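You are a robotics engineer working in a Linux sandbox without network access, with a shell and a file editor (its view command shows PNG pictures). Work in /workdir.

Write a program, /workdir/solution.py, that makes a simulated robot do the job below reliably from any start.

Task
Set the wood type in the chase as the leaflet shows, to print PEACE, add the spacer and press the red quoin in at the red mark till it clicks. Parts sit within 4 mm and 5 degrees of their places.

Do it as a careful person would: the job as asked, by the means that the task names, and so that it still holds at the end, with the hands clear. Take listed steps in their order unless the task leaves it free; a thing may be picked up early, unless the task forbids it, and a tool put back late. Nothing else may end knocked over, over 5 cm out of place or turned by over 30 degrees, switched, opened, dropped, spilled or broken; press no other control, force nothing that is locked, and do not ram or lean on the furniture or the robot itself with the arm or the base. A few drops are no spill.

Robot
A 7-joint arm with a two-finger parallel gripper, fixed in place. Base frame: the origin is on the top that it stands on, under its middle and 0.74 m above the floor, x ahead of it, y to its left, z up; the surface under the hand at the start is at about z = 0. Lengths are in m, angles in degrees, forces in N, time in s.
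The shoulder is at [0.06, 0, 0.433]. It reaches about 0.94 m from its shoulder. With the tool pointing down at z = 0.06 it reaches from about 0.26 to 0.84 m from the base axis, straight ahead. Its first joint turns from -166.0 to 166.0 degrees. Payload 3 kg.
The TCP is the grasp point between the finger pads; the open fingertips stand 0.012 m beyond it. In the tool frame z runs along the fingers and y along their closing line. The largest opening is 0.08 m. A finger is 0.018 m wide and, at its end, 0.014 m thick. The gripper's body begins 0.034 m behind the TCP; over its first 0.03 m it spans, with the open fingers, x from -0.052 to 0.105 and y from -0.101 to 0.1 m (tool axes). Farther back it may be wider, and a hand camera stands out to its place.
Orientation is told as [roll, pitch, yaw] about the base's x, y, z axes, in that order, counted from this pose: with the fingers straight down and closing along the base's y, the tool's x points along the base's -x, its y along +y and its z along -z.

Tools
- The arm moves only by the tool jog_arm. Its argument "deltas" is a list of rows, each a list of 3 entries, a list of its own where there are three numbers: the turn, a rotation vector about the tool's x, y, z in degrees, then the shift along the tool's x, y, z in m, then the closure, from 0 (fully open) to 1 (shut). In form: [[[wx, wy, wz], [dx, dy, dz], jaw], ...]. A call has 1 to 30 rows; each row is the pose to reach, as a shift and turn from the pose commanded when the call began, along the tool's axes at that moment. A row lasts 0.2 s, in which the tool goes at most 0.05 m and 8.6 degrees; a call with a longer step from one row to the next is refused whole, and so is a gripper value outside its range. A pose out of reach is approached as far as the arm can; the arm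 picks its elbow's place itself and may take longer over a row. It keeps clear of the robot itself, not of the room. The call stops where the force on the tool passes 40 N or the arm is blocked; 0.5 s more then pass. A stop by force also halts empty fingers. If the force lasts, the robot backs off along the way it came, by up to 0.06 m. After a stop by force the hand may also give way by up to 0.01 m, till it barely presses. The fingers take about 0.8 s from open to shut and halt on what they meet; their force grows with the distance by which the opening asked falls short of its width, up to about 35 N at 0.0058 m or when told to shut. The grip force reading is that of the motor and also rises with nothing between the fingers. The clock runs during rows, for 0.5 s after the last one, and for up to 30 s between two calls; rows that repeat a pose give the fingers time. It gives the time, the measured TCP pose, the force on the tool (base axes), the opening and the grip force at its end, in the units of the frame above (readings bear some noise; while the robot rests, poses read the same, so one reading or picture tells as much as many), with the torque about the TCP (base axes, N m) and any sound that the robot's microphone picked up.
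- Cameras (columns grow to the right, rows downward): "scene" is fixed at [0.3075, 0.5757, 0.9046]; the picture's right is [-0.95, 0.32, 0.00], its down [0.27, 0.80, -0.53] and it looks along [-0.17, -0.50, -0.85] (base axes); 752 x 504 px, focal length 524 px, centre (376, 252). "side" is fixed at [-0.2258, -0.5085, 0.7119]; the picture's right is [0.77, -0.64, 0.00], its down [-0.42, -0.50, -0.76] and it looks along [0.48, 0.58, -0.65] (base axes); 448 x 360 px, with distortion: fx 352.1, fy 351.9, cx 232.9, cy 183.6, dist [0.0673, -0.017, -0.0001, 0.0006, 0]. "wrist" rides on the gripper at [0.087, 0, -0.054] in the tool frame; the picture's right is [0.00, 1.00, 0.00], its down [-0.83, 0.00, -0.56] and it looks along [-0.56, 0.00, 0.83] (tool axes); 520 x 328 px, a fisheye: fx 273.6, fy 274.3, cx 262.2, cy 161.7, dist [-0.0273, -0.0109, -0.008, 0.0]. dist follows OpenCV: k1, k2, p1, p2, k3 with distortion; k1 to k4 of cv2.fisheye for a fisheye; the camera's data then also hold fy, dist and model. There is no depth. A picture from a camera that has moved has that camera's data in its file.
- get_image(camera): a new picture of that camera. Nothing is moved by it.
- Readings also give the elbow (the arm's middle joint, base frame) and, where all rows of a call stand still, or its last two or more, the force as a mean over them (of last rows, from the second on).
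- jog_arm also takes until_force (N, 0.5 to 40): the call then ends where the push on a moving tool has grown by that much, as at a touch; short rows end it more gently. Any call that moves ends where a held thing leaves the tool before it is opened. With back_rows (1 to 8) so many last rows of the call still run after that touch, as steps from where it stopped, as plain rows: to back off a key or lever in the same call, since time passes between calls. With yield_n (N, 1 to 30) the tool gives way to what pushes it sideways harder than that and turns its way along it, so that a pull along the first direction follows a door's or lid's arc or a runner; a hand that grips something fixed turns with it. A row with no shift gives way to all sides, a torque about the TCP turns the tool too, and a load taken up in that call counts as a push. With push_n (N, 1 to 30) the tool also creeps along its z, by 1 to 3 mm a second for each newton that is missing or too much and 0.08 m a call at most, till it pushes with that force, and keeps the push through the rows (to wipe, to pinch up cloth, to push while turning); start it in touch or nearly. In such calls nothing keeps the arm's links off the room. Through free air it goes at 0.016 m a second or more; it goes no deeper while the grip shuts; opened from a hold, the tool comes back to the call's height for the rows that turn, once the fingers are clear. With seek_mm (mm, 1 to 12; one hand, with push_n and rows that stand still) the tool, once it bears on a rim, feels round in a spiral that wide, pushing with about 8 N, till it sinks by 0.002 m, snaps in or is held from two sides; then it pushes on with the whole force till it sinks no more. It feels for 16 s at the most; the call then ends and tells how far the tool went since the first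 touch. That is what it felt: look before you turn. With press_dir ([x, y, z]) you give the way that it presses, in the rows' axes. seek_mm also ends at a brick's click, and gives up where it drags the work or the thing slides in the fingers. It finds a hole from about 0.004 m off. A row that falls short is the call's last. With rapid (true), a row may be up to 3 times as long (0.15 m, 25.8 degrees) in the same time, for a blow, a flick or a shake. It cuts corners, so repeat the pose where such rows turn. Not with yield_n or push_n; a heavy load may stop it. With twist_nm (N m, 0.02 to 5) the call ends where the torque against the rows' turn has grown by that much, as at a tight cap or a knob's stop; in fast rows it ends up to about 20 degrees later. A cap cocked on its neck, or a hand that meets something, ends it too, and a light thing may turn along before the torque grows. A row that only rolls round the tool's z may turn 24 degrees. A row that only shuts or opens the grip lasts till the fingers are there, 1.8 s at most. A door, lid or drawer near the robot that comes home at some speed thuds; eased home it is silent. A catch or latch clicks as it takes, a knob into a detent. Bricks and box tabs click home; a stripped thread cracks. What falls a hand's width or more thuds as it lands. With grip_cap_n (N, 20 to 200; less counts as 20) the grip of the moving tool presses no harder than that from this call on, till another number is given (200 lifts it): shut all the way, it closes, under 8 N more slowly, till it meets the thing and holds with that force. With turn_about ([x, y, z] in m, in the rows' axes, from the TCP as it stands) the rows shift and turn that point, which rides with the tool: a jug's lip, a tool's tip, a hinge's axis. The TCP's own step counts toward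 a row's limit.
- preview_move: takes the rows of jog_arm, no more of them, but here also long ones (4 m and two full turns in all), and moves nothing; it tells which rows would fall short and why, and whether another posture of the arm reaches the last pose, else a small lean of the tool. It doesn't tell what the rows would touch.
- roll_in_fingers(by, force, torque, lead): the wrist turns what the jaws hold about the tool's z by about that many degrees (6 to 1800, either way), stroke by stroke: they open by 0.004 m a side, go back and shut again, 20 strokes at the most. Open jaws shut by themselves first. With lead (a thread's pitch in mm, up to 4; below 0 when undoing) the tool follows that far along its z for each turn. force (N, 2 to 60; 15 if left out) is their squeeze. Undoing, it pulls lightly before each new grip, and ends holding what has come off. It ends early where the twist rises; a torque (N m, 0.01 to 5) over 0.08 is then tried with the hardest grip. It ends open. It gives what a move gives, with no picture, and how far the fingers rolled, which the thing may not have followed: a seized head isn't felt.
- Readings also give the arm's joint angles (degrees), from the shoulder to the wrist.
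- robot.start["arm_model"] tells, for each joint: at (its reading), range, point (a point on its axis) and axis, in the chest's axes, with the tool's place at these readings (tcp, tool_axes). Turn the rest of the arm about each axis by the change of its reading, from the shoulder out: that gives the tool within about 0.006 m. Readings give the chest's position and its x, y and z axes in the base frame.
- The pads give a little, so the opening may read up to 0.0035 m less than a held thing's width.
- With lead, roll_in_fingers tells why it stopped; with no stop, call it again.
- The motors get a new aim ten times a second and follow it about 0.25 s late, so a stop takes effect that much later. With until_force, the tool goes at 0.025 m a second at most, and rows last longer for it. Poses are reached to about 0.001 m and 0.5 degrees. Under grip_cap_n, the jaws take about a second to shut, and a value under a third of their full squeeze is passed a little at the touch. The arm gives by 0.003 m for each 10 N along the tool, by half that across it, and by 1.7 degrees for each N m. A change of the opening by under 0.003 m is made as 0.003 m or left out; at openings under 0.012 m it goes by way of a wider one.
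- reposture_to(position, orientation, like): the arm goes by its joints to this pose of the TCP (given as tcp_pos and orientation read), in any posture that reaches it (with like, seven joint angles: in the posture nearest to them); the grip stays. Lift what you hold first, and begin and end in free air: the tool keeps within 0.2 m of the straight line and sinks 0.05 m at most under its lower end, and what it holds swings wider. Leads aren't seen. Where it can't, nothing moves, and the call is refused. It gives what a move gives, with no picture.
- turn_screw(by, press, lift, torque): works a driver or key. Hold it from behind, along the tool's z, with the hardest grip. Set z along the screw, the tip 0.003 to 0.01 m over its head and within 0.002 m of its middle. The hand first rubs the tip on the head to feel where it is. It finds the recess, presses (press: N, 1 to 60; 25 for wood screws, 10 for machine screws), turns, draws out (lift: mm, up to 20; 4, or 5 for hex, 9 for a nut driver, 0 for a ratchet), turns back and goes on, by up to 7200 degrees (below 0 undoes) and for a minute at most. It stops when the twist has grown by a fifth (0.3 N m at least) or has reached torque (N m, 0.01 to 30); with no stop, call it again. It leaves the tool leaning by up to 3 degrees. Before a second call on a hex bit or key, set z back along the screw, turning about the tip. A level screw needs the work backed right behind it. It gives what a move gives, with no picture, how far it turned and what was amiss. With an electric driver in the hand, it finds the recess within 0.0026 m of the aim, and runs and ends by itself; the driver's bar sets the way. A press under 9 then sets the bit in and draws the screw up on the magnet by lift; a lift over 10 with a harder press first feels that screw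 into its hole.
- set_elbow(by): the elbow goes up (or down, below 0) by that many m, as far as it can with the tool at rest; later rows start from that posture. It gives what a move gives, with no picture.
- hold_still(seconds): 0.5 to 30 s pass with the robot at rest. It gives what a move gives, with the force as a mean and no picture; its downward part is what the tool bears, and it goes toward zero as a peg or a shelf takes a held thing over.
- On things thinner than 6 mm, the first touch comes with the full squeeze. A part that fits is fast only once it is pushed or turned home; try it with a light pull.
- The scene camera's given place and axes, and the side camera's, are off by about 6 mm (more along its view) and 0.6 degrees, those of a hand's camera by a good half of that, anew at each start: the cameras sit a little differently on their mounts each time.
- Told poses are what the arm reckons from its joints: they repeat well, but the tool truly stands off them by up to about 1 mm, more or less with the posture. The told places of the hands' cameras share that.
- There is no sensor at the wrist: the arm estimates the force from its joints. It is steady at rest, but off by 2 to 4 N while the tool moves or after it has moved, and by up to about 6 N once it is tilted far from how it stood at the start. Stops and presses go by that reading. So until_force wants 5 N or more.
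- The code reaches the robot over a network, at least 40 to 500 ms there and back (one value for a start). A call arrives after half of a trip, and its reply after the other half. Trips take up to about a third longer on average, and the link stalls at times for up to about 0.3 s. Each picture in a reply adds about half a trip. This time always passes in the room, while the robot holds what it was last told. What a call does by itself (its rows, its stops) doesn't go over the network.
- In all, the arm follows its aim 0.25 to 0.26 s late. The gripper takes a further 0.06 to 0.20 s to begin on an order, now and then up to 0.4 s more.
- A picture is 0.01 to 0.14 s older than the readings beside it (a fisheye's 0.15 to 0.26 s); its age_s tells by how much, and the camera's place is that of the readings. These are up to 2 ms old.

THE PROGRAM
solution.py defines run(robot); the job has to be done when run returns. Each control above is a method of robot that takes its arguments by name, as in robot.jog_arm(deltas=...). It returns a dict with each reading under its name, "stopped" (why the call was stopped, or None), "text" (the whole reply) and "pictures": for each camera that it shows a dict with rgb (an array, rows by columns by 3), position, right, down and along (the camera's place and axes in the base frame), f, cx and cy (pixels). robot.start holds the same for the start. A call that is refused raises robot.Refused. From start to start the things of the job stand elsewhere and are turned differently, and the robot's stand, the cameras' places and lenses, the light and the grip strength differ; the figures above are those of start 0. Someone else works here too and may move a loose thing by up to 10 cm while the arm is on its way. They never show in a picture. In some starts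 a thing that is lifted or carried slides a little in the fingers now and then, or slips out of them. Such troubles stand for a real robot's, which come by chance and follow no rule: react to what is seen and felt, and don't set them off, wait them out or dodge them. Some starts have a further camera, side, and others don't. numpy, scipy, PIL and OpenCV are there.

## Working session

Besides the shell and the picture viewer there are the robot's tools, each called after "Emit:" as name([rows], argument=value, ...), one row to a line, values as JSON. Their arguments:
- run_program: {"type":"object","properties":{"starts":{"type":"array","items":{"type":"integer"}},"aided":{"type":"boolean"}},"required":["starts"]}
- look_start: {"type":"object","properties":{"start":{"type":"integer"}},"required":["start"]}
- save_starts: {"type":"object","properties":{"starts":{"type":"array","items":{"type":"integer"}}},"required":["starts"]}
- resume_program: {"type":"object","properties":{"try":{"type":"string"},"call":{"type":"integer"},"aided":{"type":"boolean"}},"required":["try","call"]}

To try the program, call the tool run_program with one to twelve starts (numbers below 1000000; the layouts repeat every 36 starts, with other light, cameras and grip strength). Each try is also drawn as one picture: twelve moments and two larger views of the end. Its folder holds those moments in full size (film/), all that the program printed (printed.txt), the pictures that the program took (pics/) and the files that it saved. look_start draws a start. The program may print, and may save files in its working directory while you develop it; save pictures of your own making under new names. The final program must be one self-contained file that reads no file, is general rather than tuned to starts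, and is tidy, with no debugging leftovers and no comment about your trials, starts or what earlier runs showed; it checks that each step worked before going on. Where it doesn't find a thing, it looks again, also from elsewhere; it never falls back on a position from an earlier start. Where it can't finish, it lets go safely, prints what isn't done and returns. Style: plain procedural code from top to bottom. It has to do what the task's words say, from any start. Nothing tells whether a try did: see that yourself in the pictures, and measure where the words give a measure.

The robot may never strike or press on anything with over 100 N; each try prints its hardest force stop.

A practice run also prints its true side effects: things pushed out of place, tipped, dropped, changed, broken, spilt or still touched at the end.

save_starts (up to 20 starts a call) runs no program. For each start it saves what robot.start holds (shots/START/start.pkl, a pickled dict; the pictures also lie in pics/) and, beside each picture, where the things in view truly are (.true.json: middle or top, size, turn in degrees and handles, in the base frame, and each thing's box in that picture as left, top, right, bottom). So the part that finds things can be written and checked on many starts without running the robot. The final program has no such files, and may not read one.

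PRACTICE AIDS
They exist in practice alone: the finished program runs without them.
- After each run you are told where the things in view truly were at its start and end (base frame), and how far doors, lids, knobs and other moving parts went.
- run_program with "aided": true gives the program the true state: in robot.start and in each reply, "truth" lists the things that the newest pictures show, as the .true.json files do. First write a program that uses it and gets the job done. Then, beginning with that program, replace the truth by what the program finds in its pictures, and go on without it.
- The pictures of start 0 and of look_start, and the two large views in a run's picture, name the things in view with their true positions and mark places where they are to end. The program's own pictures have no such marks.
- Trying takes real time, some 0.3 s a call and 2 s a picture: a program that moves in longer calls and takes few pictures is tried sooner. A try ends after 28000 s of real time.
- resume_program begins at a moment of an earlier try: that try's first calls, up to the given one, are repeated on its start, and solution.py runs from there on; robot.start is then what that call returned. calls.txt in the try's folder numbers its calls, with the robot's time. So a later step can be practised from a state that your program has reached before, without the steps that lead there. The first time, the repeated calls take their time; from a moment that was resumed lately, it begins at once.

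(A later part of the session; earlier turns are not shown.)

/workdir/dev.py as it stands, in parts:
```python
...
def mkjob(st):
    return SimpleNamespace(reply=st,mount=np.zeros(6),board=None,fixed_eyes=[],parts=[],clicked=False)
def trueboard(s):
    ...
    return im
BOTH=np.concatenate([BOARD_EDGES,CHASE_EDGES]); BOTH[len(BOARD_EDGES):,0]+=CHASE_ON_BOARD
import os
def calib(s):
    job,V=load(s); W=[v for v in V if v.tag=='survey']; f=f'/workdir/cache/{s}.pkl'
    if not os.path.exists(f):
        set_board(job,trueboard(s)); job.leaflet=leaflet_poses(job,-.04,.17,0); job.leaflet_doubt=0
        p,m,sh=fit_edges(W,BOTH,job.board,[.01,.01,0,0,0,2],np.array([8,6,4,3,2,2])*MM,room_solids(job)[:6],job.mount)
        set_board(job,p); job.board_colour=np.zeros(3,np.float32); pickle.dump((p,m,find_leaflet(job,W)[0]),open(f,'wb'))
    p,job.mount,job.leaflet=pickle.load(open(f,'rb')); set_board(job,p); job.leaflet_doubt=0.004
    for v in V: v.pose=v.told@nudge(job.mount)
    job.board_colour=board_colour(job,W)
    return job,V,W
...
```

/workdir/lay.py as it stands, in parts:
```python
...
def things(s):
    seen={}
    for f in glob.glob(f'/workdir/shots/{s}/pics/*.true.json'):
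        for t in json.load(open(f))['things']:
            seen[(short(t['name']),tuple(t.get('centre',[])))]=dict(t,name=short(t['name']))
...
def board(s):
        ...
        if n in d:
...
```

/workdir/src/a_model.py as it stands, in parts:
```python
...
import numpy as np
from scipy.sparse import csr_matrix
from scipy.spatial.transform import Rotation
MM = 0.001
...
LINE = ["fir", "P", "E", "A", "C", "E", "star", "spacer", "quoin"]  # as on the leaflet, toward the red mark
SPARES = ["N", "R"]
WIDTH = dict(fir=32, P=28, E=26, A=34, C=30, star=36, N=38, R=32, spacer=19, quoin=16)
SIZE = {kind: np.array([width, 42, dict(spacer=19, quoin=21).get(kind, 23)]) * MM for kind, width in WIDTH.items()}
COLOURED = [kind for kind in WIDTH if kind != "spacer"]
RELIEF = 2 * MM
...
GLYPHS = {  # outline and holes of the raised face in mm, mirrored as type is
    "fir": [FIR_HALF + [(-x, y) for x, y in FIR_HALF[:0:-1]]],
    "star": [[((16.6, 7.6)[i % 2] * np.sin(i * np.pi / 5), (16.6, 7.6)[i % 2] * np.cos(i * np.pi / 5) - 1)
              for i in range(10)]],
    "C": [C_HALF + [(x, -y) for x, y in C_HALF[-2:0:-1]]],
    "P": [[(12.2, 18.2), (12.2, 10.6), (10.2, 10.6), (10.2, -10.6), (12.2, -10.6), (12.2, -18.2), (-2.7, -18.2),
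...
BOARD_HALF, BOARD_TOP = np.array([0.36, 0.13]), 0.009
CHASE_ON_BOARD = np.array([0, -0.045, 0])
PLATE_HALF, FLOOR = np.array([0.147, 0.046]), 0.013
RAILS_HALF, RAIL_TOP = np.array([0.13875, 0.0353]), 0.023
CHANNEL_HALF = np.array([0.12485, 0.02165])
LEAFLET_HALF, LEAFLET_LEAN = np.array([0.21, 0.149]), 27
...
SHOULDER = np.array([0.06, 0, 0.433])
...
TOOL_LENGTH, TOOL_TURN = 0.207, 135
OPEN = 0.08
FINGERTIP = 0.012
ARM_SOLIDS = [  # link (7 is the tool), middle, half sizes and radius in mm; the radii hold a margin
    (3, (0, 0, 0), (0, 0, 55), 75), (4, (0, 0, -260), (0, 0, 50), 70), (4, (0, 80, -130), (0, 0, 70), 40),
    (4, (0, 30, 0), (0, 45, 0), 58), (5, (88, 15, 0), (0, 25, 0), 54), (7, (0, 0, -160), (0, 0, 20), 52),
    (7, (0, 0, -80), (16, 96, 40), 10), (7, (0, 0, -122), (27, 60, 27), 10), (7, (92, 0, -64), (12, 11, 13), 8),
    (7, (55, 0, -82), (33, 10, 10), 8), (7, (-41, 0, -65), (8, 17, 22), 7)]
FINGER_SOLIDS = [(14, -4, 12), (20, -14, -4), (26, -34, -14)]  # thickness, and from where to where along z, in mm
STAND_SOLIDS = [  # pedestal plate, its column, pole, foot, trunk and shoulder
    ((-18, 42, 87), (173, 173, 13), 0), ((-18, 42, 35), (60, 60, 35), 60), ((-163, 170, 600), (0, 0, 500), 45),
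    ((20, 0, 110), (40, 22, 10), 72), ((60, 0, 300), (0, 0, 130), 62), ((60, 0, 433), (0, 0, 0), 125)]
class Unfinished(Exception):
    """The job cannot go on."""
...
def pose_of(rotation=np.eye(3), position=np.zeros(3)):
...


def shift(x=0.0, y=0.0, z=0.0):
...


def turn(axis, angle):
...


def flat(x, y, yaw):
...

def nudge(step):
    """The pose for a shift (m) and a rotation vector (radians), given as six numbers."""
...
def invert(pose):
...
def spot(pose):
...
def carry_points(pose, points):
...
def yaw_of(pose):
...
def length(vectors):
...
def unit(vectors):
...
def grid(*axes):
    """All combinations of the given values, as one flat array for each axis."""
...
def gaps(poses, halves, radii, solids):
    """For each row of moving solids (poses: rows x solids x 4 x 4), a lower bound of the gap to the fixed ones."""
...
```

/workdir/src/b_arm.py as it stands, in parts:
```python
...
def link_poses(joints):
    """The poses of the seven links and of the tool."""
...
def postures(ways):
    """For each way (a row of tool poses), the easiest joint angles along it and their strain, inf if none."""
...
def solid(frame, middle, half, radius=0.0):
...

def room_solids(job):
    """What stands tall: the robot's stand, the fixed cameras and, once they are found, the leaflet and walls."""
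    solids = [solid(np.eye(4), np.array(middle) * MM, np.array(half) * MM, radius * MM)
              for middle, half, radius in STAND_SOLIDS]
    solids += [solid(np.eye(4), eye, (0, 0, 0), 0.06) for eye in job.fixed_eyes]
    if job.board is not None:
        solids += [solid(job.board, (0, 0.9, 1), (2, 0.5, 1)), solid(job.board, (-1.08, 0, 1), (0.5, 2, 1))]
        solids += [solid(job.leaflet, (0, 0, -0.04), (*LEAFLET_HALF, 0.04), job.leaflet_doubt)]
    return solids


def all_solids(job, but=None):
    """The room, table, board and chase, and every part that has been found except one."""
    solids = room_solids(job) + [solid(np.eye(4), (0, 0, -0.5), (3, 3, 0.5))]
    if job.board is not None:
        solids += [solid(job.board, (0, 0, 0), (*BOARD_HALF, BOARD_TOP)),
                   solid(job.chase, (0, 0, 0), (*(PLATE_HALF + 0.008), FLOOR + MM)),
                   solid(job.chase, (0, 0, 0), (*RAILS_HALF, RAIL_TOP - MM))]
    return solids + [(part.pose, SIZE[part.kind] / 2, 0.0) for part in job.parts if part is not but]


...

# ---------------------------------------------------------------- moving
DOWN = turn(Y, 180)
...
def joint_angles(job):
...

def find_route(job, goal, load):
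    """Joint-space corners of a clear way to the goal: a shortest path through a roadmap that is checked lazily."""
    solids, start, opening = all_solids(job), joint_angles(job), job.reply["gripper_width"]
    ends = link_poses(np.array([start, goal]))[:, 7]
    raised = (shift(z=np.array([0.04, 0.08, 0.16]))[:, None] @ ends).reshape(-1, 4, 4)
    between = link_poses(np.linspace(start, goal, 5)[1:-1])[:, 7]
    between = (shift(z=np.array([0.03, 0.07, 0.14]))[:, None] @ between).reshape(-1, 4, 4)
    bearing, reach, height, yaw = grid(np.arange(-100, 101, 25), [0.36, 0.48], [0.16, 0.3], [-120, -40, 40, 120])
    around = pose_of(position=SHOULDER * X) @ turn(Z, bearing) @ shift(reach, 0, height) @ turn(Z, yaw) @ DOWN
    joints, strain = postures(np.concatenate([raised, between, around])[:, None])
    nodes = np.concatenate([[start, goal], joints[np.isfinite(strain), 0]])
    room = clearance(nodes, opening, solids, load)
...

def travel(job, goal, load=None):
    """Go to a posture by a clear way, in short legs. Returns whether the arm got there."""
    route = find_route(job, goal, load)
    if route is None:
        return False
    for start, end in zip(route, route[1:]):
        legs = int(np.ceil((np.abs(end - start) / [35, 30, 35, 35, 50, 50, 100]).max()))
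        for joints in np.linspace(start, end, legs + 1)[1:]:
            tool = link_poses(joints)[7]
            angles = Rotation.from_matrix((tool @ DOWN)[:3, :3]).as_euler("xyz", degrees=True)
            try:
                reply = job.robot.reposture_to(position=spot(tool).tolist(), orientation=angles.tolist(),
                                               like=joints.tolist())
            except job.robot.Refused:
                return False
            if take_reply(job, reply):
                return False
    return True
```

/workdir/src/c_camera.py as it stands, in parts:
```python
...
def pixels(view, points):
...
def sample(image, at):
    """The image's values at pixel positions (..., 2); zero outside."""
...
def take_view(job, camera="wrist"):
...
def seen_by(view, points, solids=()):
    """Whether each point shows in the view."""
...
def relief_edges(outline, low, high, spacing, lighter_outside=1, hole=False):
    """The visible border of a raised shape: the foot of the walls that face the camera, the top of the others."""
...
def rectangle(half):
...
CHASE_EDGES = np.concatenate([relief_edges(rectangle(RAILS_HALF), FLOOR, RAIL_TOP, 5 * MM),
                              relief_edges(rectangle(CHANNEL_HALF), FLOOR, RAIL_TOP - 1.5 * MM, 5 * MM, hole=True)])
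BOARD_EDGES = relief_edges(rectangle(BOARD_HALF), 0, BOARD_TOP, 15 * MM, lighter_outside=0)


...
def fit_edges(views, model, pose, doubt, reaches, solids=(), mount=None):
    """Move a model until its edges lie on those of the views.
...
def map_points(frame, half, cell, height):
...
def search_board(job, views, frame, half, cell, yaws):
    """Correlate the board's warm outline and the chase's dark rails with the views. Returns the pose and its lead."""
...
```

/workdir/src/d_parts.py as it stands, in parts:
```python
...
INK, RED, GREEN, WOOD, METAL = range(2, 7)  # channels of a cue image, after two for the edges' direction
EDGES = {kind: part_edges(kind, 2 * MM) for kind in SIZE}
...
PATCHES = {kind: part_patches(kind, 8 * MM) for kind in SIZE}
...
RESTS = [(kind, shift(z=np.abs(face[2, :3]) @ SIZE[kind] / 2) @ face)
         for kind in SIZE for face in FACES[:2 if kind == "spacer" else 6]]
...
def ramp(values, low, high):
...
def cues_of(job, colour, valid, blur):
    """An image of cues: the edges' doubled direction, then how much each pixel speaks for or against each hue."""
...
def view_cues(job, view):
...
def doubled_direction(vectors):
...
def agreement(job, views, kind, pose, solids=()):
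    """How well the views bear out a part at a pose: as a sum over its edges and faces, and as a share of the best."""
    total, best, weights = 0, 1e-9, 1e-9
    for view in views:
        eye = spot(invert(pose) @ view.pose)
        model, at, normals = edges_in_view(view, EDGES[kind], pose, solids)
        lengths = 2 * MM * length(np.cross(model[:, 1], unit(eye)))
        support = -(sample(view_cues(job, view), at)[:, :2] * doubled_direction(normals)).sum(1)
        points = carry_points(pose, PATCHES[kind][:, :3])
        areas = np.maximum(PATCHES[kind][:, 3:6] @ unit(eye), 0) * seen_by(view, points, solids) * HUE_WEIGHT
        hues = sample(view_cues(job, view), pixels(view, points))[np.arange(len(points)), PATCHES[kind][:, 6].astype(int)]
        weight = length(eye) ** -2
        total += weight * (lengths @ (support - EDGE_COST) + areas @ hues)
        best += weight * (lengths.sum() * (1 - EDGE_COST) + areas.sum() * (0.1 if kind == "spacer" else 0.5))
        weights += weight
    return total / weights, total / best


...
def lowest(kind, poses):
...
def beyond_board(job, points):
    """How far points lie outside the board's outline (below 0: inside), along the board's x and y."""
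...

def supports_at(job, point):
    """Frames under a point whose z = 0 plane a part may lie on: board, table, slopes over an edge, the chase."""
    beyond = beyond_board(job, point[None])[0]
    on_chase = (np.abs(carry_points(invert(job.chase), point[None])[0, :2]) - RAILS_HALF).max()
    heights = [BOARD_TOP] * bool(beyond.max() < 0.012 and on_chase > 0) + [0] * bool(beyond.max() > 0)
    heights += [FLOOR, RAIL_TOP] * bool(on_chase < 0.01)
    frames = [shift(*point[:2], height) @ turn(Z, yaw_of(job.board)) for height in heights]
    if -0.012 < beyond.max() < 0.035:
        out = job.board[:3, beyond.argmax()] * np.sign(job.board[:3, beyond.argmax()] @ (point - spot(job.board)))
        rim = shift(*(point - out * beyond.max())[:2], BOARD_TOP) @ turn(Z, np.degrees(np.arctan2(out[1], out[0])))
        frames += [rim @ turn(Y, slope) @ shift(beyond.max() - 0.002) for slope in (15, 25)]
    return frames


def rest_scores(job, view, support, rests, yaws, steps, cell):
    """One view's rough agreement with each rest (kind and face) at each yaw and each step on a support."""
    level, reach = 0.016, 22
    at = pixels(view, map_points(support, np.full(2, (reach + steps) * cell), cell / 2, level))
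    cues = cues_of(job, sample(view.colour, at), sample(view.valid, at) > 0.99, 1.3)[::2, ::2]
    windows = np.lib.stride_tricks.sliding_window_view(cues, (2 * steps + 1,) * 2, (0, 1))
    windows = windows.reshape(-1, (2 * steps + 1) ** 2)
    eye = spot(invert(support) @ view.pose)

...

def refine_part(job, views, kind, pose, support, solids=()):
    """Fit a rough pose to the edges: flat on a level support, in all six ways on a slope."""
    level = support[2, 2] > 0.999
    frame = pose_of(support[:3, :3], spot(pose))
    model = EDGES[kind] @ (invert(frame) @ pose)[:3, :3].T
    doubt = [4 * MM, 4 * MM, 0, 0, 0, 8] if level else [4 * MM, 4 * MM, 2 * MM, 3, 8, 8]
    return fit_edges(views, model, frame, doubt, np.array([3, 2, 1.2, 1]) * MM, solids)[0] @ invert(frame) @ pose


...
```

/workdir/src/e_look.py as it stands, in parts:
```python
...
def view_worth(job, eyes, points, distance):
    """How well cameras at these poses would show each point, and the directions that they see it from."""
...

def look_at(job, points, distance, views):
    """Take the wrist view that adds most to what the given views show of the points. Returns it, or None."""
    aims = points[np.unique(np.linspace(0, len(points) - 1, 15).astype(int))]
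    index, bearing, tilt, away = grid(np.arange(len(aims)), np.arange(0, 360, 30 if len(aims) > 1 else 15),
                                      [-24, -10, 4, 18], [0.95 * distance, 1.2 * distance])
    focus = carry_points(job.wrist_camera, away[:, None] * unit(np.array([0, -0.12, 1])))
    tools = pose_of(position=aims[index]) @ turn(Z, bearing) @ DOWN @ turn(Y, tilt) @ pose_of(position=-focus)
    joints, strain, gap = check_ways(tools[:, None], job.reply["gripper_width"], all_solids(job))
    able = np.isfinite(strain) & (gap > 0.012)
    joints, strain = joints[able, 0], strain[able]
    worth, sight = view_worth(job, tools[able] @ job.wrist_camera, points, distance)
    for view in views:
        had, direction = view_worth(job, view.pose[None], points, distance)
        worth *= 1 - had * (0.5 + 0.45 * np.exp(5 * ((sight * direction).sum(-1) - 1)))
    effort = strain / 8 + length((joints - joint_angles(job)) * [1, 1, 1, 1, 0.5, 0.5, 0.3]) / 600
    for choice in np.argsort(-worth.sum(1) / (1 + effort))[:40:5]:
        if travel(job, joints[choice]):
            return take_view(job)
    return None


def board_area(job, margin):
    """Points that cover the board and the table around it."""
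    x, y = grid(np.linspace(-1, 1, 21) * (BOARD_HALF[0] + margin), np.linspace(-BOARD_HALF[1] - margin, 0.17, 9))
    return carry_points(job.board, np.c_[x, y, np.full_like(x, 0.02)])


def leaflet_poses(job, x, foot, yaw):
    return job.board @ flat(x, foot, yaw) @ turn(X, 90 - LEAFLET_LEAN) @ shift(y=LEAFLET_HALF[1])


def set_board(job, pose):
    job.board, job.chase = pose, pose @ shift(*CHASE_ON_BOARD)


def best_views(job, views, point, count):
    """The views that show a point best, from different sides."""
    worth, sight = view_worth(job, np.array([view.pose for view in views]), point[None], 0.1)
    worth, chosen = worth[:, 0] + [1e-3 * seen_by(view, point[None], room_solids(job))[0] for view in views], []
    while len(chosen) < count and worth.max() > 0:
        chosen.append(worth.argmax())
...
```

```bash
cd /workdir && cp -r src src_ctx2 && python3 - <<'EOF'
import re
def sub(f,a,b,n=1):
    s=open(f).read(); assert s.count(a)>=1,(f,a); open(f,'w').write(s.replace(a,b) if n==0 else s.replace(a,b,n))
A,B,C,D,E=['src/'+f for f in ('a_model.py','b_arm.py','c_camera.py','d_parts.py','e_look.py')]
sub(A,"from scipy.sparse","from scipy.optimize import linear_sum_assignment\nfrom scipy.sparse")
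# ---- arm
s=open(B).read()
i,j=s.index("def all_solids"),s.index("# ---------------------------------------------------------------- moving")
s=s[:i]+'''def part_solids(job, but=None):
    return [(part.pose, SIZE[part.kind] / 2, 0.0) for part in job.parts if part is not but and part is not job.held]


def all_solids(job, but=None):
    """The room, table, board and chase, and the parts that lie about, except one."""
    solids = room_solids(job) + [solid(np.eye(4), (0, 0, -0.5), (3, 3, 0.5))]
    if job.board is not None:
        solids += [solid(job.board, (0, 0, 0), (*BOARD_HALF, BOARD_TOP)),
                   solid(job.chase, (0, 0, 0), (*(PLATE_HALF + 0.008), FLOOR + MM)),
                   solid(job.chase, (0, 0, 0), (*RAILS_HALF, RAIL_TOP))]
    return solids + part_solids(job, but)


def clearance(joints, opening, solids, load=None):
    """The gap between the solids and the arm, with its fingers at an opening and a load (pose in tool, half sizes)."""
    frames = link_poses(joints.reshape(-1, 7))
    links, middles, halves, radii = (np.array(column) for column in zip(*ARM_SOLIDS))
    gap = gaps(frames[:, links] @ pose_of(position=middles * MM), halves * MM, radii * MM, solids)
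    thick, low, high = np.tile(FINGER_SOLIDS, (2, 1)).T * MM
    aside = (np.broadcast_to(opening, joints.shape[:-1]).reshape(-1, 1) + thick) / 2 * np.repeat([-1, 1], 3)
    halves = np.c_[np.full(6, FINGER_WIDTH), thick, high - low] / 2
    gap = np.minimum(gap, gaps(frames[:, 7:] @ shift(0, aside, (low + high) / 2), halves, np.zeros(6), solids))
    if load is not None:
        gap = np.minimum(gap, gaps(frames[:, 7:] @ load[0], load[1], np.zeros(1), solids))
    return gap.reshape(joints.shape[:-1])


def check_ways(ways, opening, solids):
    """Joint angles, strain (inf where the arm cannot go) and least gap for each way."""
    joints, strain = postures(ways)
    gap, openings = np.full(len(ways), -1.0), np.broadcast_to(opening, len(ways))[:, None]
    able = np.nonzero(np.isfinite(strain))[0]
    for start in range(0, len(able), 300):
        rows = able[start:start + 300]
        gap[rows] = clearance(joints[rows], openings[rows], solids).min(1)
    return joints, np.where(gap > 0, strain, np.inf), gap


'''+s[j:]
s=s.replace('''def find_route(job, goal, load):
    """Joint-space corners of a clear way to the goal: a shortest path through a roadmap that is checked lazily."""
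    solids, start, opening = all_solids(job), joint_angles(job), job.reply["gripper_width"]
''','''def find_route(job, goal):
    """Joint-space corners of a clear way to the goal: a shortest path through a roadmap that is checked lazily."""
    solids, start, opening = all_solids(job), joint_angles(job), job.reply["gripper_width"]
    load = None if job.held is None else (invert(job.grip), SIZE[job.held.kind] / 2)
''').replace("def travel(job, goal, load=None):","def travel(job, goal):").replace("find_route(job, goal, load)","find_route(job, goal)")
open(B,'w').write(s)
sub(A,"OPEN = 0.08\nFINGERTIP = 0.012\n","OPEN, FINGERTIP, FINGER_WIDTH = 0.08, 0.012, 0.018\n")
sub(C,"BOARD_EDGES = relief_edges(rectangle(BOARD_HALF), 0, BOARD_TOP, 15 * MM, lighter_outside=0)\n",
"BOARD_EDGES = np.concatenate([relief_edges(rectangle(BOARD_HALF), 0, BOARD_TOP, 15 * MM, lighter_outside=0),\n                              CHASE_EDGES + np.outer([1, 0, 0, 0, 0], CHASE_ON_BOARD)])\n")
# ---- parts
s=open(D).read()
i=s.index("def supports_at")
s=s[:i]+'''def supports_at(job, point):
    """Frames under a point whose z = 0 plane a part may lie on: board, table, slopes over an edge, the chase."""
    beyond = beyond_board(job, point[None])[0]
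    on_chase = (np.abs(carry_points(invert(job.chase), point[None])[0, :2]) - RAILS_HALF).max()
    heights = [BOARD_TOP] * bool(beyond.max() < 0.012 and on_chase > 0) + [0] * bool(beyond.max() > 0)
    heights += [FLOOR, RAIL_TOP] * bool(on_chase < 0.01)
    frames = [shift(*point[:2], height) @ turn(Z, yaw_of(job.board)) for height in heights]
    if -0.012 < beyond.max() < 0.035:
        out = job.board[:3, beyond.argmax()] * np.sign(job.board[:3, beyond.argmax()] @ (point - spot(job.board)))
        rim = shift(*(point - out * beyond.max())[:2], BOARD_TOP) @ turn(Z, np.degrees(np.arctan2(out[1], out[0])))
        frames += [rim @ turn(Y, slope) @ shift(beyond.max() - 0.002) for slope in (15, 25)]
    return frames


def any_supports(job, point):
    """Frames of many heights and slopes, for a part that leans or lies on something else."""
    height, bearing, slope = grid([0.012, 0.022, 0.032], np.arange(0, 360, 45) + yaw_of(job.board), [14, 32])
    return shift(*point[:2], height) @ turn(Z, bearing) @ turn(Y, slope)


'''+s[s.index("def rest_scores"):s.index("def refine_part")]+'''def refine_part(views, kind, pose, axes, doubt, solids=()):
    """Fit a rough pose to the edges. The doubt (mm, degrees) is along and about the axes of another pose."""
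    frame = pose_of(axes[:3, :3], spot(pose))
    model = EDGES[kind] @ (invert(frame) @ pose)[:3, :3].T
    doubt = np.multiply(doubt, [MM, MM, MM, 1, 1, 1])
    return fit_edges(views, model, frame, doubt, np.array([3, 2, 1.2, 1]) * MM, solids)[0] @ invert(frame) @ pose


def plausible(job, kind, poses, support):
    """Whether parts at these poses could lie still on the support."""
    beyond = beyond_board(job, spot(poses)).max(-1)
    if support[2, 2] < 0.999:
        return (np.abs(lowest(kind, poses)) < 4 * MM) & (beyond > -2 * MM)
    return beyond > 6 * MM if support[2, 3] < MM else beyond < 4 * MM


def rough_guesses(job, views, point, kinds, anyhow=False):
    """Scores, kinds, poses and supports for a part near a point, best first."""
    rests, steps, cell = [rest for rest in RESTS if rest[0] in kinds], 7, 2 * MM
    yaws = np.arange(0, 180 if kinds == ["spacer"] else 360, 10)
    y, x = grid(*[np.arange(-steps, steps + 1) * cell] * 2)
    weights = unit(np.array([1 / length(spot(view.pose) - point) for view in views])) ** 2
    rough = []
    for support in (any_supports if anyhow else supports_at)(job, point):
        scores = sum(weight * rest_scores(job, view, support, rests, yaws, steps, cell)
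                     for view, weight in zip(views, weights))
        for (kind, rest), score in zip(rests, scores):
            for _ in range(2):
                row, column = np.divmod(np.argsort(-score.ravel())[:60], len(x))
                poses = support @ flat(x[column], y[column], yaws[row]) @ rest
                for i in np.nonzero(plausible(job, kind, poses, support) | anyhow)[0][:1]:
                    rough.append((score[row[i], column[i]], kind, poses[i], support))
                score[np.abs((yaws - yaws[row[0]] + 180) % 360 - 180) < 45] = -1
    return sorted(rough, key=lambda entry: -entry[0])


def guesses_at(job, views, point, kinds, solids, anyhow=False):
    """The likeliest kinds and poses of a part near a point, fitted to the views."""
    rough, guesses = rough_guesses(job, views, point, kinds, anyhow), []
    for score, kind, pose, support in rough[:12]:
        if score > 0.6 * rough[0][0]:
            doubt = [4, 4, 0, 0, 0, 8] if support[2, 2] > 0.999 else [4, 4, 2, 3, 8, 8]
            for _ in range(1 + anyhow):
                pose = refine_part(views, kind, pose, support, [4, 4, 4, 8, 8, 8] if anyhow else doubt, solids)
            score, quality = agreement(job, views, kind, pose, solids)
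            guesses.append(SimpleNamespace(kind=kind, pose=pose, doubt=doubt, score=score, quality=quality))
    return guesses


'''
s=s.replace('''        hues = sample(view_cues(job, view), pixels(view, points))[np.arange(len(points)), PATCHES[kind][:, 6].astype(int)]
''','''        cues = sample(view_cues(job, view), pixels(view, points))
        hues = cues[np.arange(len(points)), PATCHES[kind][:, 6].astype(int)]
''')
open(D,'w').write(s)
# ---- look
s=open(E).read()
s=s[:s.index("def look_at")]+'''def look_at(job, points, distance, views):
    """Add the wrist view to a list that adds most to what those views show of the points."""
    aims = points[np.unique(np.linspace(0, len(points) - 1, 15).astype(int))]
    index, bearing, tilt, away = grid(np.arange(len(aims)), np.arange(0, 360, 30 if len(aims) > 1 else 15),
                                      [-24, -10, 4, 18], np.array([0.95, 1.2, 1.7][:2 + (len(aims) == 1)]) * distance)
    focus = carry_points(job.wrist_camera, away[:, None] * unit(np.array([0, -0.12, 1])))
    tools = pose_of(position=aims[index]) @ turn(Z, bearing) @ DOWN @ turn(Y, tilt) @ pose_of(position=-focus)
    joints, strain, gap = check_ways(tools[:, None], job.reply["gripper_width"], all_solids(job))
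    able = np.isfinite(strain) & (gap > 0.012)
    joints, strain = joints[able, 0], strain[able]
    worth, sight = view_worth(job, tools[able] @ job.wrist_camera, points, distance)
    for view in views:
        had, direction = view_worth(job, view.pose[None], points, distance)
        worth *= 1 - had * (0.5 + 0.45 * np.exp(5 * ((sight * direction).sum(-1) - 1)))
    effort = strain / 8 + length((joints - joint_angles(job)) * [1, 1, 1, 1, 0.5, 0.5, 0.3]) / 600
    for choice in np.argsort(-worth.sum(1) / (1 + effort))[:40:5]:
        if travel(job, joints[choice]):
            views.append(take_view(job))
            return


def best_views(job, views, point, count):
    """The views that show a point best, from different sides."""
    worth, sight = view_worth(job, np.array([view.pose for view in views]), point[None], 0.1)
    worth, chosen = worth[:, 0] + [1e-3 * seen_by(view, point[None], room_solids(job))[0] for view in views], []
    while len(chosen) < count and worth.max() > 0:
        chosen.append(worth.argmax())
        worth *= 1 - np.exp(8 * (sight[:, 0] @ sight[chosen[-1], 0] - 1))
        worth[chosen] = 0
    return [views[i] for i in chosen]


# ---------------------------------------------------------------- surveying the bench
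def board_area(job, margin):
    """Points that cover the board and the table around it."""
    x, y = grid(np.linspace(-1, 1, 21) * (BOARD_HALF[0] + margin), np.linspace(-BOARD_HALF[1] - margin, 0.17, 9))
    return carry_points(job.board, np.c_[x, y, np.full_like(x, 0.02)])


def leaflet_poses(job, x, foot, yaw):
    return job.board @ flat(x, foot, yaw) @ turn(X, 90 - LEAFLET_LEAN) @ shift(y=LEAFLET_HALF[1])


def set_chase(job, pose):
    for part in job.parts:
        if part.placed:
            part.pose = pose @ invert(job.chase) @ part.pose
    job.chase = pose


def set_board(job, pose, doubt):
    """Note the board's pose. Until the leaflet is seen, keep a wide berth of where it stands behind the board."""
    job.board = pose
    set_chase(job, pose @ shift(*CHASE_ON_BOARD))
    job.leaflet, job.leaflet_doubt = leaflet_poses(job, -0.04, 0.17, 0), doubt


def find_leaflet(job, views):
    """Place the leaflet's face where its outline meets the most edges."""
    model = relief_edges(rectangle(LEAFLET_HALF), 0, 0, 0.02, lighter_outside=0)
    x, foot, yaw = grid(np.arange(-0.2, 0.15, 0.007), np.arange(0.15, 0.25, 0.004), np.arange(-6, 6.1, 1.5))
    poses, score = leaflet_poses(job, x, foot, yaw), 0
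    for view in views:
        edges = np.ascontiguousarray(cues_of(job, view.colour, view.valid, 2)[..., :2])
        at, ahead = (pixels(view, carry_points(poses, model[::2, 0] + step * model[::2, 1])) for step in (0, 1e-4))
        score = score + (sample(edges, at) * doubled_direction(ahead - at)).sum((1, 2))
    pose, _, share = fit_edges(views, model, poses[score.argmax()], [6 * MM, 4 * MM, 4 * MM, 0.5, 1, 1],
                               np.array([6, 4, 3]) * MM, stand_solids())
    if share > 0.5:
        job.leaflet, job.leaflet_doubt = pose, 4 * MM


def fit_board(job, views, margin):
    """Look all over the board, fit it and the wrist camera's mount, and take its colour. Returns whether it fits."""
    for count in range(8):
        look_at(job, board_area(job, margin), 0.28, views)
        if count == 2 and views:
            set_board(job, search_board(job, views, job.board, (0.48, 0.25), 3 * MM, np.arange(-6, 6.1))[0], 0.02)
    if not views:
        return False
    pose, mount, share = fit_edges(views, BOARD_EDGES, job.board, [0.01, 0.01, 0, 0, 0, 2],
                                   np.array([8, 6, 4, 3, 2, 2]) * MM, stand_solids() + part_solids(job), job.mount)
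    if share < 0.55:
        return False
    job.mount = mount
    set_board(job, pose, 0.02)
    points = board_area(job, -0.01)
    points = points[beyond_board(job, points).max(1) < -0.005]
    colours = [sample(view.colour, pixels(view, points))[seen_by(view, points, all_solids(job))] for view in views]
    job.board_colour = np.median(np.concatenate(colours), 0).astype(np.float32)
    find_leaflet(job, views)
    return True


def find_board(job, views):
    """Find the board, starting from the given views and adding more from high up. Returns close views of it."""
    x, y = grid(np.arange(0.2, 0.8, 0.1), np.arange(-0.6, 0.61, 0.15))
    for _ in range(4):
        pose, lead = search_board(job, views, shift(0.35), (0.8, 1.0), 8 * MM, np.arange(0, 360, 3))
        if lead > 1.15:
            set_board(job, pose, 0.05)
            close_views = []
            if fit_board(job, close_views, 0.07):
                return close_views
        for _ in range(2):
            look_at(job, np.c_[x, y, np.zeros_like(x)], 0.55, views)
    raise Unfinished("the board with the chase was not found")


def hue_map(job, views, points):
    """How much each point has the hues of a part in all the views."""
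    total, weights = 0, 0.03
    for view in views:
        shown = seen_by(view, points, room_solids(job))
        hues = cues_of(job, sample(view.colour, pixels(view, points)), shown, 1)[..., INK:METAL] + 0.5
        weight = view_worth(job, view.pose[None], points.reshape(-1, 3), 0.28)[0].reshape(shown.shape) + 0.01
        weight *= cv2.erode(np.float32(shown), np.ones((3, 3)))
        total, weights = total + hues * weight[..., None], weights + weight
    ink, *hues = np.moveaxis(total / weights[..., None], -1, 0)
    coloured = np.max(hues, 0)
    off_chase = (np.abs(carry_points(invert(job.chase), points)[..., :2]) - PLATE_HALF).max(-1) > 0.008
    on_board = beyond_board(job, points).max(-1) < -0.01
    amid = np.maximum(cv2.dilate(ramp(coloured, 0.4, 0.9), np.ones((11, 11))), on_board)
    return np.minimum(ramp(coloured, 0.15, 0.6) + ramp(ink, 0.2, 0.5) * off_chase * amid, 1)


def part_at(job, views, point, kinds, anyhow=False):
    """The part that the views show at a point, with all the guesses at its kind and pose; None if there is none."""
    views, solids = best_views(job, views, point, 4), room_solids(job) + part_solids(job)
    guesses = guesses_at(job, views, point, kinds, solids, anyhow) if views else []
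    best = max(guesses, key=lambda guess: guess.score, default=None)
    if best and length((spot(best.pose) - point)[:2]) > 0.01:
        guesses += guesses_at(job, views, spot(best.pose), kinds, solids, anyhow)
    guesses = [guess for guess in guesses if guess.quality > 0.15
               and all(length(spot(guess.pose) - spot(other.pose)) > 0.014 for other in job.parts)]
    if not guesses:
        return None
    guesses.sort(key=lambda guess: -guess.score)
    return SimpleNamespace(**vars(guesses[0]), guesses=guesses, views=views, placed=False, named=False)


def find_coloured(job, views):
    """Add the wood type and the quoin where the views show them and they are not known yet."""
    points = map_points(job.board, BOARD_HALF + 0.2, 3 * MM, 0.022)
    blobs = hue_map(job, views, points)
    for _ in range(18):
        for part in job.parts:
            blobs[(np.abs(carry_points(invert(part.pose), points)) < SIZE[part.kind] / 2 + 8 * MM).all(-1)] = 0
        smooth = cv2.GaussianBlur(blobs, (0, 0), 3.5)
        if smooth.max() < 0.3:
            break
        point = points.reshape(-1, 3)[smooth.argmax()]
        blobs[length(points - point) < 0.018] = 0
        part = part_at(job, views, point, COLOURED)
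        job.parts += [part] if part else []


def find_spacer(job, views, area):
    """Add the spacer. Bare metal has no hue of its own, so its outline is tried all over the area."""
    points = map_points(job.board, BOARD_HALF + 0.2, 0.03, 0.022).reshape(-1, 3)
    points = points[length(points[:, None] - area).min(1) < 0.04]
    solids = room_solids(job) + part_solids(job)
    rough = []
    for point in points[gaps(pose_of(position=points)[:, None], np.zeros(3), np.zeros(1), solids) > 0]:
        showing = best_views(job, views, point, 3)
        rough += rough_guesses(job, showing, point, ["spacer"])[:1] if showing else []
    rough.sort(key=lambda entry: -entry[0])
    found = [part_at(job, views, spot(pose), ["spacer"]) for _, _, pose, _ in rough[:12]]
    job.parts += sorted(filter(None, found), key=lambda part: -part.score)[:1]


def name_parts(job):
    """Give each loose part the kind that fits it best, with no kind more often than the set has it."""
    loose = [part for part in job.parts if not part.placed]
    stock = LINE[len(job.parts) - len(loose):] + SPARES
    scores = np.array([[max((guess.score for guess in part.guesses if guess.kind == kind), default=0)
                        for kind in stock] for part in loose]).reshape(-1, len(stock))
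    for part in loose:
        part.named = False
    for row, column in zip(*linear_sum_assignment(scores, maximize=True)):
        if scores[row, column] > 0:
            guess = next(guess for guess in loose[row].guesses if guess.kind == stock[column])
            vars(loose[row]).update(vars(guess), named=True)


def forget(job, part):
    job.parts = [other for other in job.parts if other is not part]


def list_parts(job, views, area):
    """Bring the list of parts up to date with fresh views of an area."""
    for part in job.parts:
        if not part.placed and length(area - spot(part.pose)).min() < 0.04:
            showing = best_views(job, views, spot(part.pose), 3)
            if not part.named or showing and agreement(job, showing, part.kind, part.pose)[1] < 0.15:
                forget(job, part)
    find_coloured(job, views)
    if all(part.kind != "spacer" for part in job.parts):
        find_spacer(job, views, area)
    name_parts(job)


'''
open(E,'w').write(s)
sub(B,'''def room_solids(job):
    """What stands tall: the robot's stand, the fixed cameras and, once they are found, the leaflet and walls."""
    solids = [solid(np.eye(4), np.array(middle) * MM, np.array(half) * MM, radius * MM)
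              for middle, half, radius in STAND_SOLIDS]
    solids += [solid(np.eye(4), eye, (0, 0, 0), 0.06) for eye in job.fixed_eyes]
''','''def stand_solids():
    return [solid(np.eye(4), np.array(middle) * MM, np.array(half) * MM, radius * MM)
            for middle, half, radius in STAND_SOLIDS]


def room_solids(job):
    """What stands tall: the robot's stand, the fixed cameras and, once they are found, the leaflet and walls."""
    solids = stand_solids() + [solid(np.eye(4), eye, (0, 0, 0), 0.06) for eye in job.fixed_eyes]
''')
EOF
cat > src/f_plan.py <<'EOF'
# ---------------------------------------------------------------- planning grips and places
# A grip is the tool's pose in a part's frame. A way holds the tool's poses from hovering down to its work.
PAD = 8.4 * MM  # from the TCP to the middle of the pads' tips
DEPTHS, DEPTH_COSTS = np.array([3.2, 5.5, 7.5]) * MM, np.array([0.8, 0.1, 0])
PICK_ROOM, RELEASE_ROOM = 9 * MM, 4.5 * MM  # by how much the jaws are wider than the part
SLIDE, REGRIP_COST = 3 * MM, 2.5


def grips_of(kind):
    """The grips across each pair of a part's faces, from all around and at each depth, with their costs."""
    across = np.array([turn(Z, angle) for angle in (0, 180, 90, -90)] + [turn(X, 90), turn(X, -90)])
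    frames = (across[:, None] @ DOWN @ turn(Y, np.arange(0, 360, 7.5))).reshape(-1, 1, 4, 4)
    relief = RELIEF * Z * (kind in GLYPHS)
    to_face = ((SIZE[kind] - relief) / 2 / (np.abs(frames[..., :3, 2]) + 1e-9)).min(-1)
    grips = pose_of(position=-relief / 2) @ frames @ shift(z=DEPTHS - to_face - PAD)
    return grips.reshape(-1, 4, 4), np.tile(DEPTH_COSTS, len(frames))


def grip_width(kind, grips):
    return np.take(SIZE[kind], np.abs(grips[..., :3, 1]).argmax(-1))


def ways_to(poses, grips):
    """The ways for taking parts at these poses, or for putting them there."""
    upmost = np.abs(poses[..., 2, :3]) == np.abs(poses[..., 2, :3]).max(-1, keepdims=True)
    up = unit((poses[..., :3, :3] @ (np.sign(poses[..., 2, :3]) * upmost)[..., None])[..., 0])
    above = pose_of(position=0.026 * up) @ poses @ grips
    return np.stack([above @ shift(z=-0.025), above, poses @ grips], -3)


def way_costs(ways, opening, solids):
    """What each way costs, inf where it is barred, and the joint angles at its start."""
    joints, strain, gap = check_ways(ways, opening, solids)
    return strain + 2 * (1 - ways[:, -1, 2, 2] ** 2) + 1.5 * np.exp(-np.abs(gap) / (1.5 * MM)), joints[:, 0]


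def grip_costs(job, part, poses, grips, room):
    """What it costs to have the hand at a part, for poses of the part and grips that broadcast together."""
    poses, grips = np.broadcast_arrays(poses, grips)
    tools = poses @ grips
    costs = np.full(tools.shape[:-2], np.inf)
    downward = (tools[..., 2, 2] < -0.57) & (np.abs(tools[..., 2, 1]) < 0.55)
    costs[downward] = way_costs(ways_to(poses[downward], grips[downward]),
                                grip_width(part.kind, grips[downward]) + room, all_solids(job, part))[0]
    return costs


def slot_pose(job, slot):
    """Where a part of the line belongs. The quoin takes the middle of what the others leave."""
    end = CHANNEL_HALF[0] - sum(WIDTH[kind] for kind in LINE[:slot]) * MM
    size = SIZE[LINE[slot]]
    x = (end - CHANNEL_HALF[0]) / 2 if LINE[slot] == "quoin" else end - size[0] / 2
    return job.chase @ shift(x, 0, FLOOR + size[2] / 2)


def like_poses(kind):
    """The turns that leave a standing part looking the same."""
    return turn(Z, np.array([0] if kind in GLYPHS else [0, 180]))


def chase_places(job, part, slot, grips):
    """For each grip, the cost of the best place to let go in the channel, and that place in the slot's frame.

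    Where the hand has no room at the slot, the part is set down short of it or let go a little above the floor.
    """
    room = spot(invert(job.chase) @ slot_pose(job, slot))[0] + CHANNEL_HALF[0] - SIZE[part.kind][0] / 2 - MM
    shorts = [0] if part.kind == "quoin" else np.unique(np.minimum([SLIDE, 0.019, 0.06, 0.12], room))
    short, high, like = grid(shorts, np.array([1, 3, 5, 7]) * MM, range(len(like_poses(part.kind))))
    places = shift(-short, 0, high) @ like_poses(part.kind)[like]
    extra = (short > SLIDE) * (REGRIP_COST + 1) + short * 20 + high * 150
    costs = np.full((len(places), len(grips)), np.inf)
    for i in np.argsort(extra):
        open_to_better = costs.min(0) > extra[i] + 1.5
        costs[i, open_to_better] = extra[i] + grip_costs(job, part, slot_pose(job, slot) @ places[i],
                                                         grips[open_to_better], RELEASE_ROOM)
    return costs.min(0), places[costs.argmin(0)]


def free_spots(job, part, count):
    """Spots on the board with room around them, at a handy reach and near the part."""
    x, y = grid(np.arange(-0.32, 0.321, 0.02), np.arange(-0.095, 0.1, 0.019))
    frames = job.board @ shift(x, y, BOARD_TOP)
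    solids = room_solids(job) + part_solids(job, part) + [solid(job.chase, (0, 0, 0), (*PLATE_HALF, RAIL_TOP))]
    room = gaps(frames[:, None] @ shift(z=0.02), np.zeros(3), np.zeros(1), solids)
    merit = np.where(room > 0.036, np.minimum(room, 0.085), -np.inf) - 0.04 * length(spot(frames) - spot(part.pose))
    merit -= (length(spot(frames) - SHOULDER * X) - 0.47) ** 2
    chosen = []
    while len(chosen) < count and np.isfinite(merit.max()):
        chosen.append(merit.argmax())
        merit[length(spot(frames) - spot(frames[chosen[-1]])) < 0.07] = -np.inf
    return frames[chosen]


def board_rests(job, part, slot):
    """Poses on the board where a part can be gripped anew, and what it costs to go on from each."""
    grips, costs = grips_of(part.kind)
    frames = (free_spots(job, part, 5)[:, None] @ turn(Z, np.arange(0, 360, 30))).reshape(-1, 4, 4)
    onward = costs + chase_places(job, part, slot, grips)[0]
    setting = np.argsort(onward)[:16]
    turning = np.nonzero((np.abs(grips[:, 2, 2] + np.sqrt(0.5)) < 0.01) & (costs == 0))[0]
    rests, later = [], []
    for rest in [rest for kind, rest in RESTS if kind == part.kind and rest[2, 2] > -0.5]:
        useful, rest_cost = (setting, onward[setting]) if rest[2, 2] > 0.5 else (turning, onward.min() + 4 * REGRIP_COST)
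        rests.append(frames @ rest)
        later.append((grip_costs(job, part, rests[-1][:, None], grips[useful], PICK_ROOM) + rest_cost).min(1))
    return np.concatenate(rests), np.concatenate(later) + REGRIP_COST


def board_places(job, part, rests, later, grips):
    """For each grip, the cost of the best place to let go on the board, and that place.

    The hand cannot tilt a whole quarter turn, so a part may be set on an edge from which it tips onto its face.
    """
    tilt = np.degrees(np.arcsin(np.clip((rests[:, None] @ grips)[..., 2, 0], -1, 1)))
    lean = np.clip(np.clip(tilt, -24, 42) - tilt, -16, 16)
    places = rests[:, None] @ turn(grips[:, :3, 1], lean)
    places = shift(z=BOARD_TOP - lowest(part.kind, places)) @ places
    costs = np.full(lean.shape, np.inf)
    level = np.abs((places @ grips)[..., 2, 1]) < 0.2
    row, column = np.nonzero(level & np.isfinite(later)[:, None])
    costs[row, column] = grip_costs(job, part, places[row, column], grips[column], RELEASE_ROOM)
    costs += later[:, None] + np.abs(lean) / 20
    return costs.min(0), places[costs.argmin(0), np.arange(len(grips))]


def plan_move(job, part, slot, grips, costs, to_chase=True):
    """Choose among grips with their costs. Returns the grip, the pose to let go at and whether that is in the chase."""
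    options = []
    if to_chase:
        onward, places = chase_places(job, part, slot, grips)
        options.append((costs + onward, slot_pose(job, slot) @ places, True))
    if not options or options[0][0].min() > 2 * REGRIP_COST:
        rests, later = board_rests(job, part, slot)
        if len(rests):
            onward, places = board_places(job, part, rests, later, grips)
            options.append((costs + onward, places, False))
    totals, places, in_chase = min(options, key=lambda option: option[0].min(), default=([np.inf], None, False))
    best = np.argmin(totals)
    if not np.isfinite(totals[best]):
        return None
    return SimpleNamespace(grip=grips[best], place=places[best], in_chase=in_chase, cost=totals[best])


def plan_pick(job, part, slot):
    grips, costs = grips_of(part.kind)
    costs = costs + grip_costs(job, part, part.pose, grips, PICK_ROOM)
    able = np.isfinite(costs)
    return plan_move(job, part, slot, grips[able], costs[able]) if able.any() else None


EOF
python3 build.py && python3 - <<'EOF'
s=open('/workdir/dev.py').read()
s=s.replace("parts=[],clicked=False)","parts=[],clicked=False,held=None,grip=None,chase=None)")
s=s.replace("BOTH=np.concatenate([BOARD_EDGES,CHASE_EDGES]); BOTH[len(BOARD_EDGES):,0]+=CHASE_ON_BOARD\n","")
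i,j=s.index("def calib"),s.index("KIND=")
s=s[:i]+'''def calib(s):
    job,V=load(s); W=[v for v in V if v.tag=='survey']; f=f'/workdir/cache/{s}.pkl'
    p,job.mount,L=pickle.load(open(f,'rb')); set_board(job,p,.004); job.leaflet=L
    for v in V: v.pose=v.told@nudge(job.mount)
    points = board_area(job, -0.01); points = points[beyond_board(job, points).max(1) < -0.005]
    job.board_colour=np.median(np.concatenate([sample(view.colour, pixels(view, points))[seen_by(view, points, all_solids(job))] for view in W]), 0).astype(np.float32)
    return job,V,W
'''+s[j:]
open('/workdir/dev.py','w').write(s)
EOF
python3 -c "
import lay
for t in lay.things(13): print(t)
" | cut -c1-220
```

```text
{'name': 'spacer', 'centre': [0.325, -0.081, 0.019], 'size': [0.019, 0.042, 0.019], 'yaw': -110.0, 'tilt': 0, 'foot_top_z': [0.009, 0.028], 'box': [451, 334, 472, 348]}
{'name': 'star', 'centre': [0.612, 0.186, 0.021], 'size': [0.036, 0.042, 0.023], 'yaw': -103.0, 'tilt': 0, 'foot_top_z': [0.009, 0.032], 'box': [500, 252, 519, 264]}
{'name': 'e', 'centre': [0.243, 0.122, 0.016], 'size': [0.026, 0.042, 0.023], 'yaw': -41.0, 'tilt': 31, 'foot_top_z': [0.0, 0.033], 'box': [391, 281, 408, 297]}
{'name': 'c', 'centre': [0.45, -0.069, 0.018], 'size': [0.03, 0.042, 0.023], 'yaw': -145.0, 'tilt': 18, 'foot_top_z': [0.0, 0.036], 'box': [497, 316, 522, 340]}
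{'name': 'a', 'centre': [0.822, 0.33, 0.017], 'size': [0.034, 0.042, 0.023], 'yaw': -41.0, 'tilt': 15, 'foot_top_z': [0.0, 0.034], 'box': [533, 225, 545, 235]}
{'name': 'e', 'centre': [0.766, 0.237, 0.016], 'size': [0.026, 0.042, 0.023], 'yaw': 126.0, 'tilt': 23, 'foot_top_z': [0.0, 0.031], 'box': [535, 238, 549, 252]}
{'name': 'p', 'centre': [0.679, 0.135, 0.014], 'size': [0.028, 0.042, 0.023], 'yaw': -44.0, 'tilt': 90, 'foot_top_z': [0.0, 0.028], 'box': [533, 258, 545, 274]}
{'name': 'fir', 'centre': [0.537, 0.018, 0.018], 'size': [0.032, 0.042, 0.023], 'yaw': 39.0, 'tilt': 19, 'foot_top_z': [0.0, 0.037], 'box': [509, 287, 531, 308]}
{'name': 'quoin', 'centre': [0.289, -0.113, 0.017], 'size': [0.016, 0.042, 0.021], 'yaw': -104.0, 'tilt': 90, 'foot_top_z': [0.009, 0.025], 'box': [441, 349, 464, 362]}
{'name': 'r', 'centre': [0.375, -0.059, 0.021], 'size': [0.032, 0.042, 0.023], 'yaw': -135.0, 'tilt': 0, 'foot_top_z': [0.009, 0.032], 'box': [466, 318, 489, 341]}
{'name': 'leaflet', 'centre': [0.683, -0.055, 0.133], 'size': [0.42, 0.193, 0.265], 'yaw': -132.0, 'tilt': 0, 'foot_top_z': [0.0, 0.265], 'box': [539, 208, 705, 401]}
```

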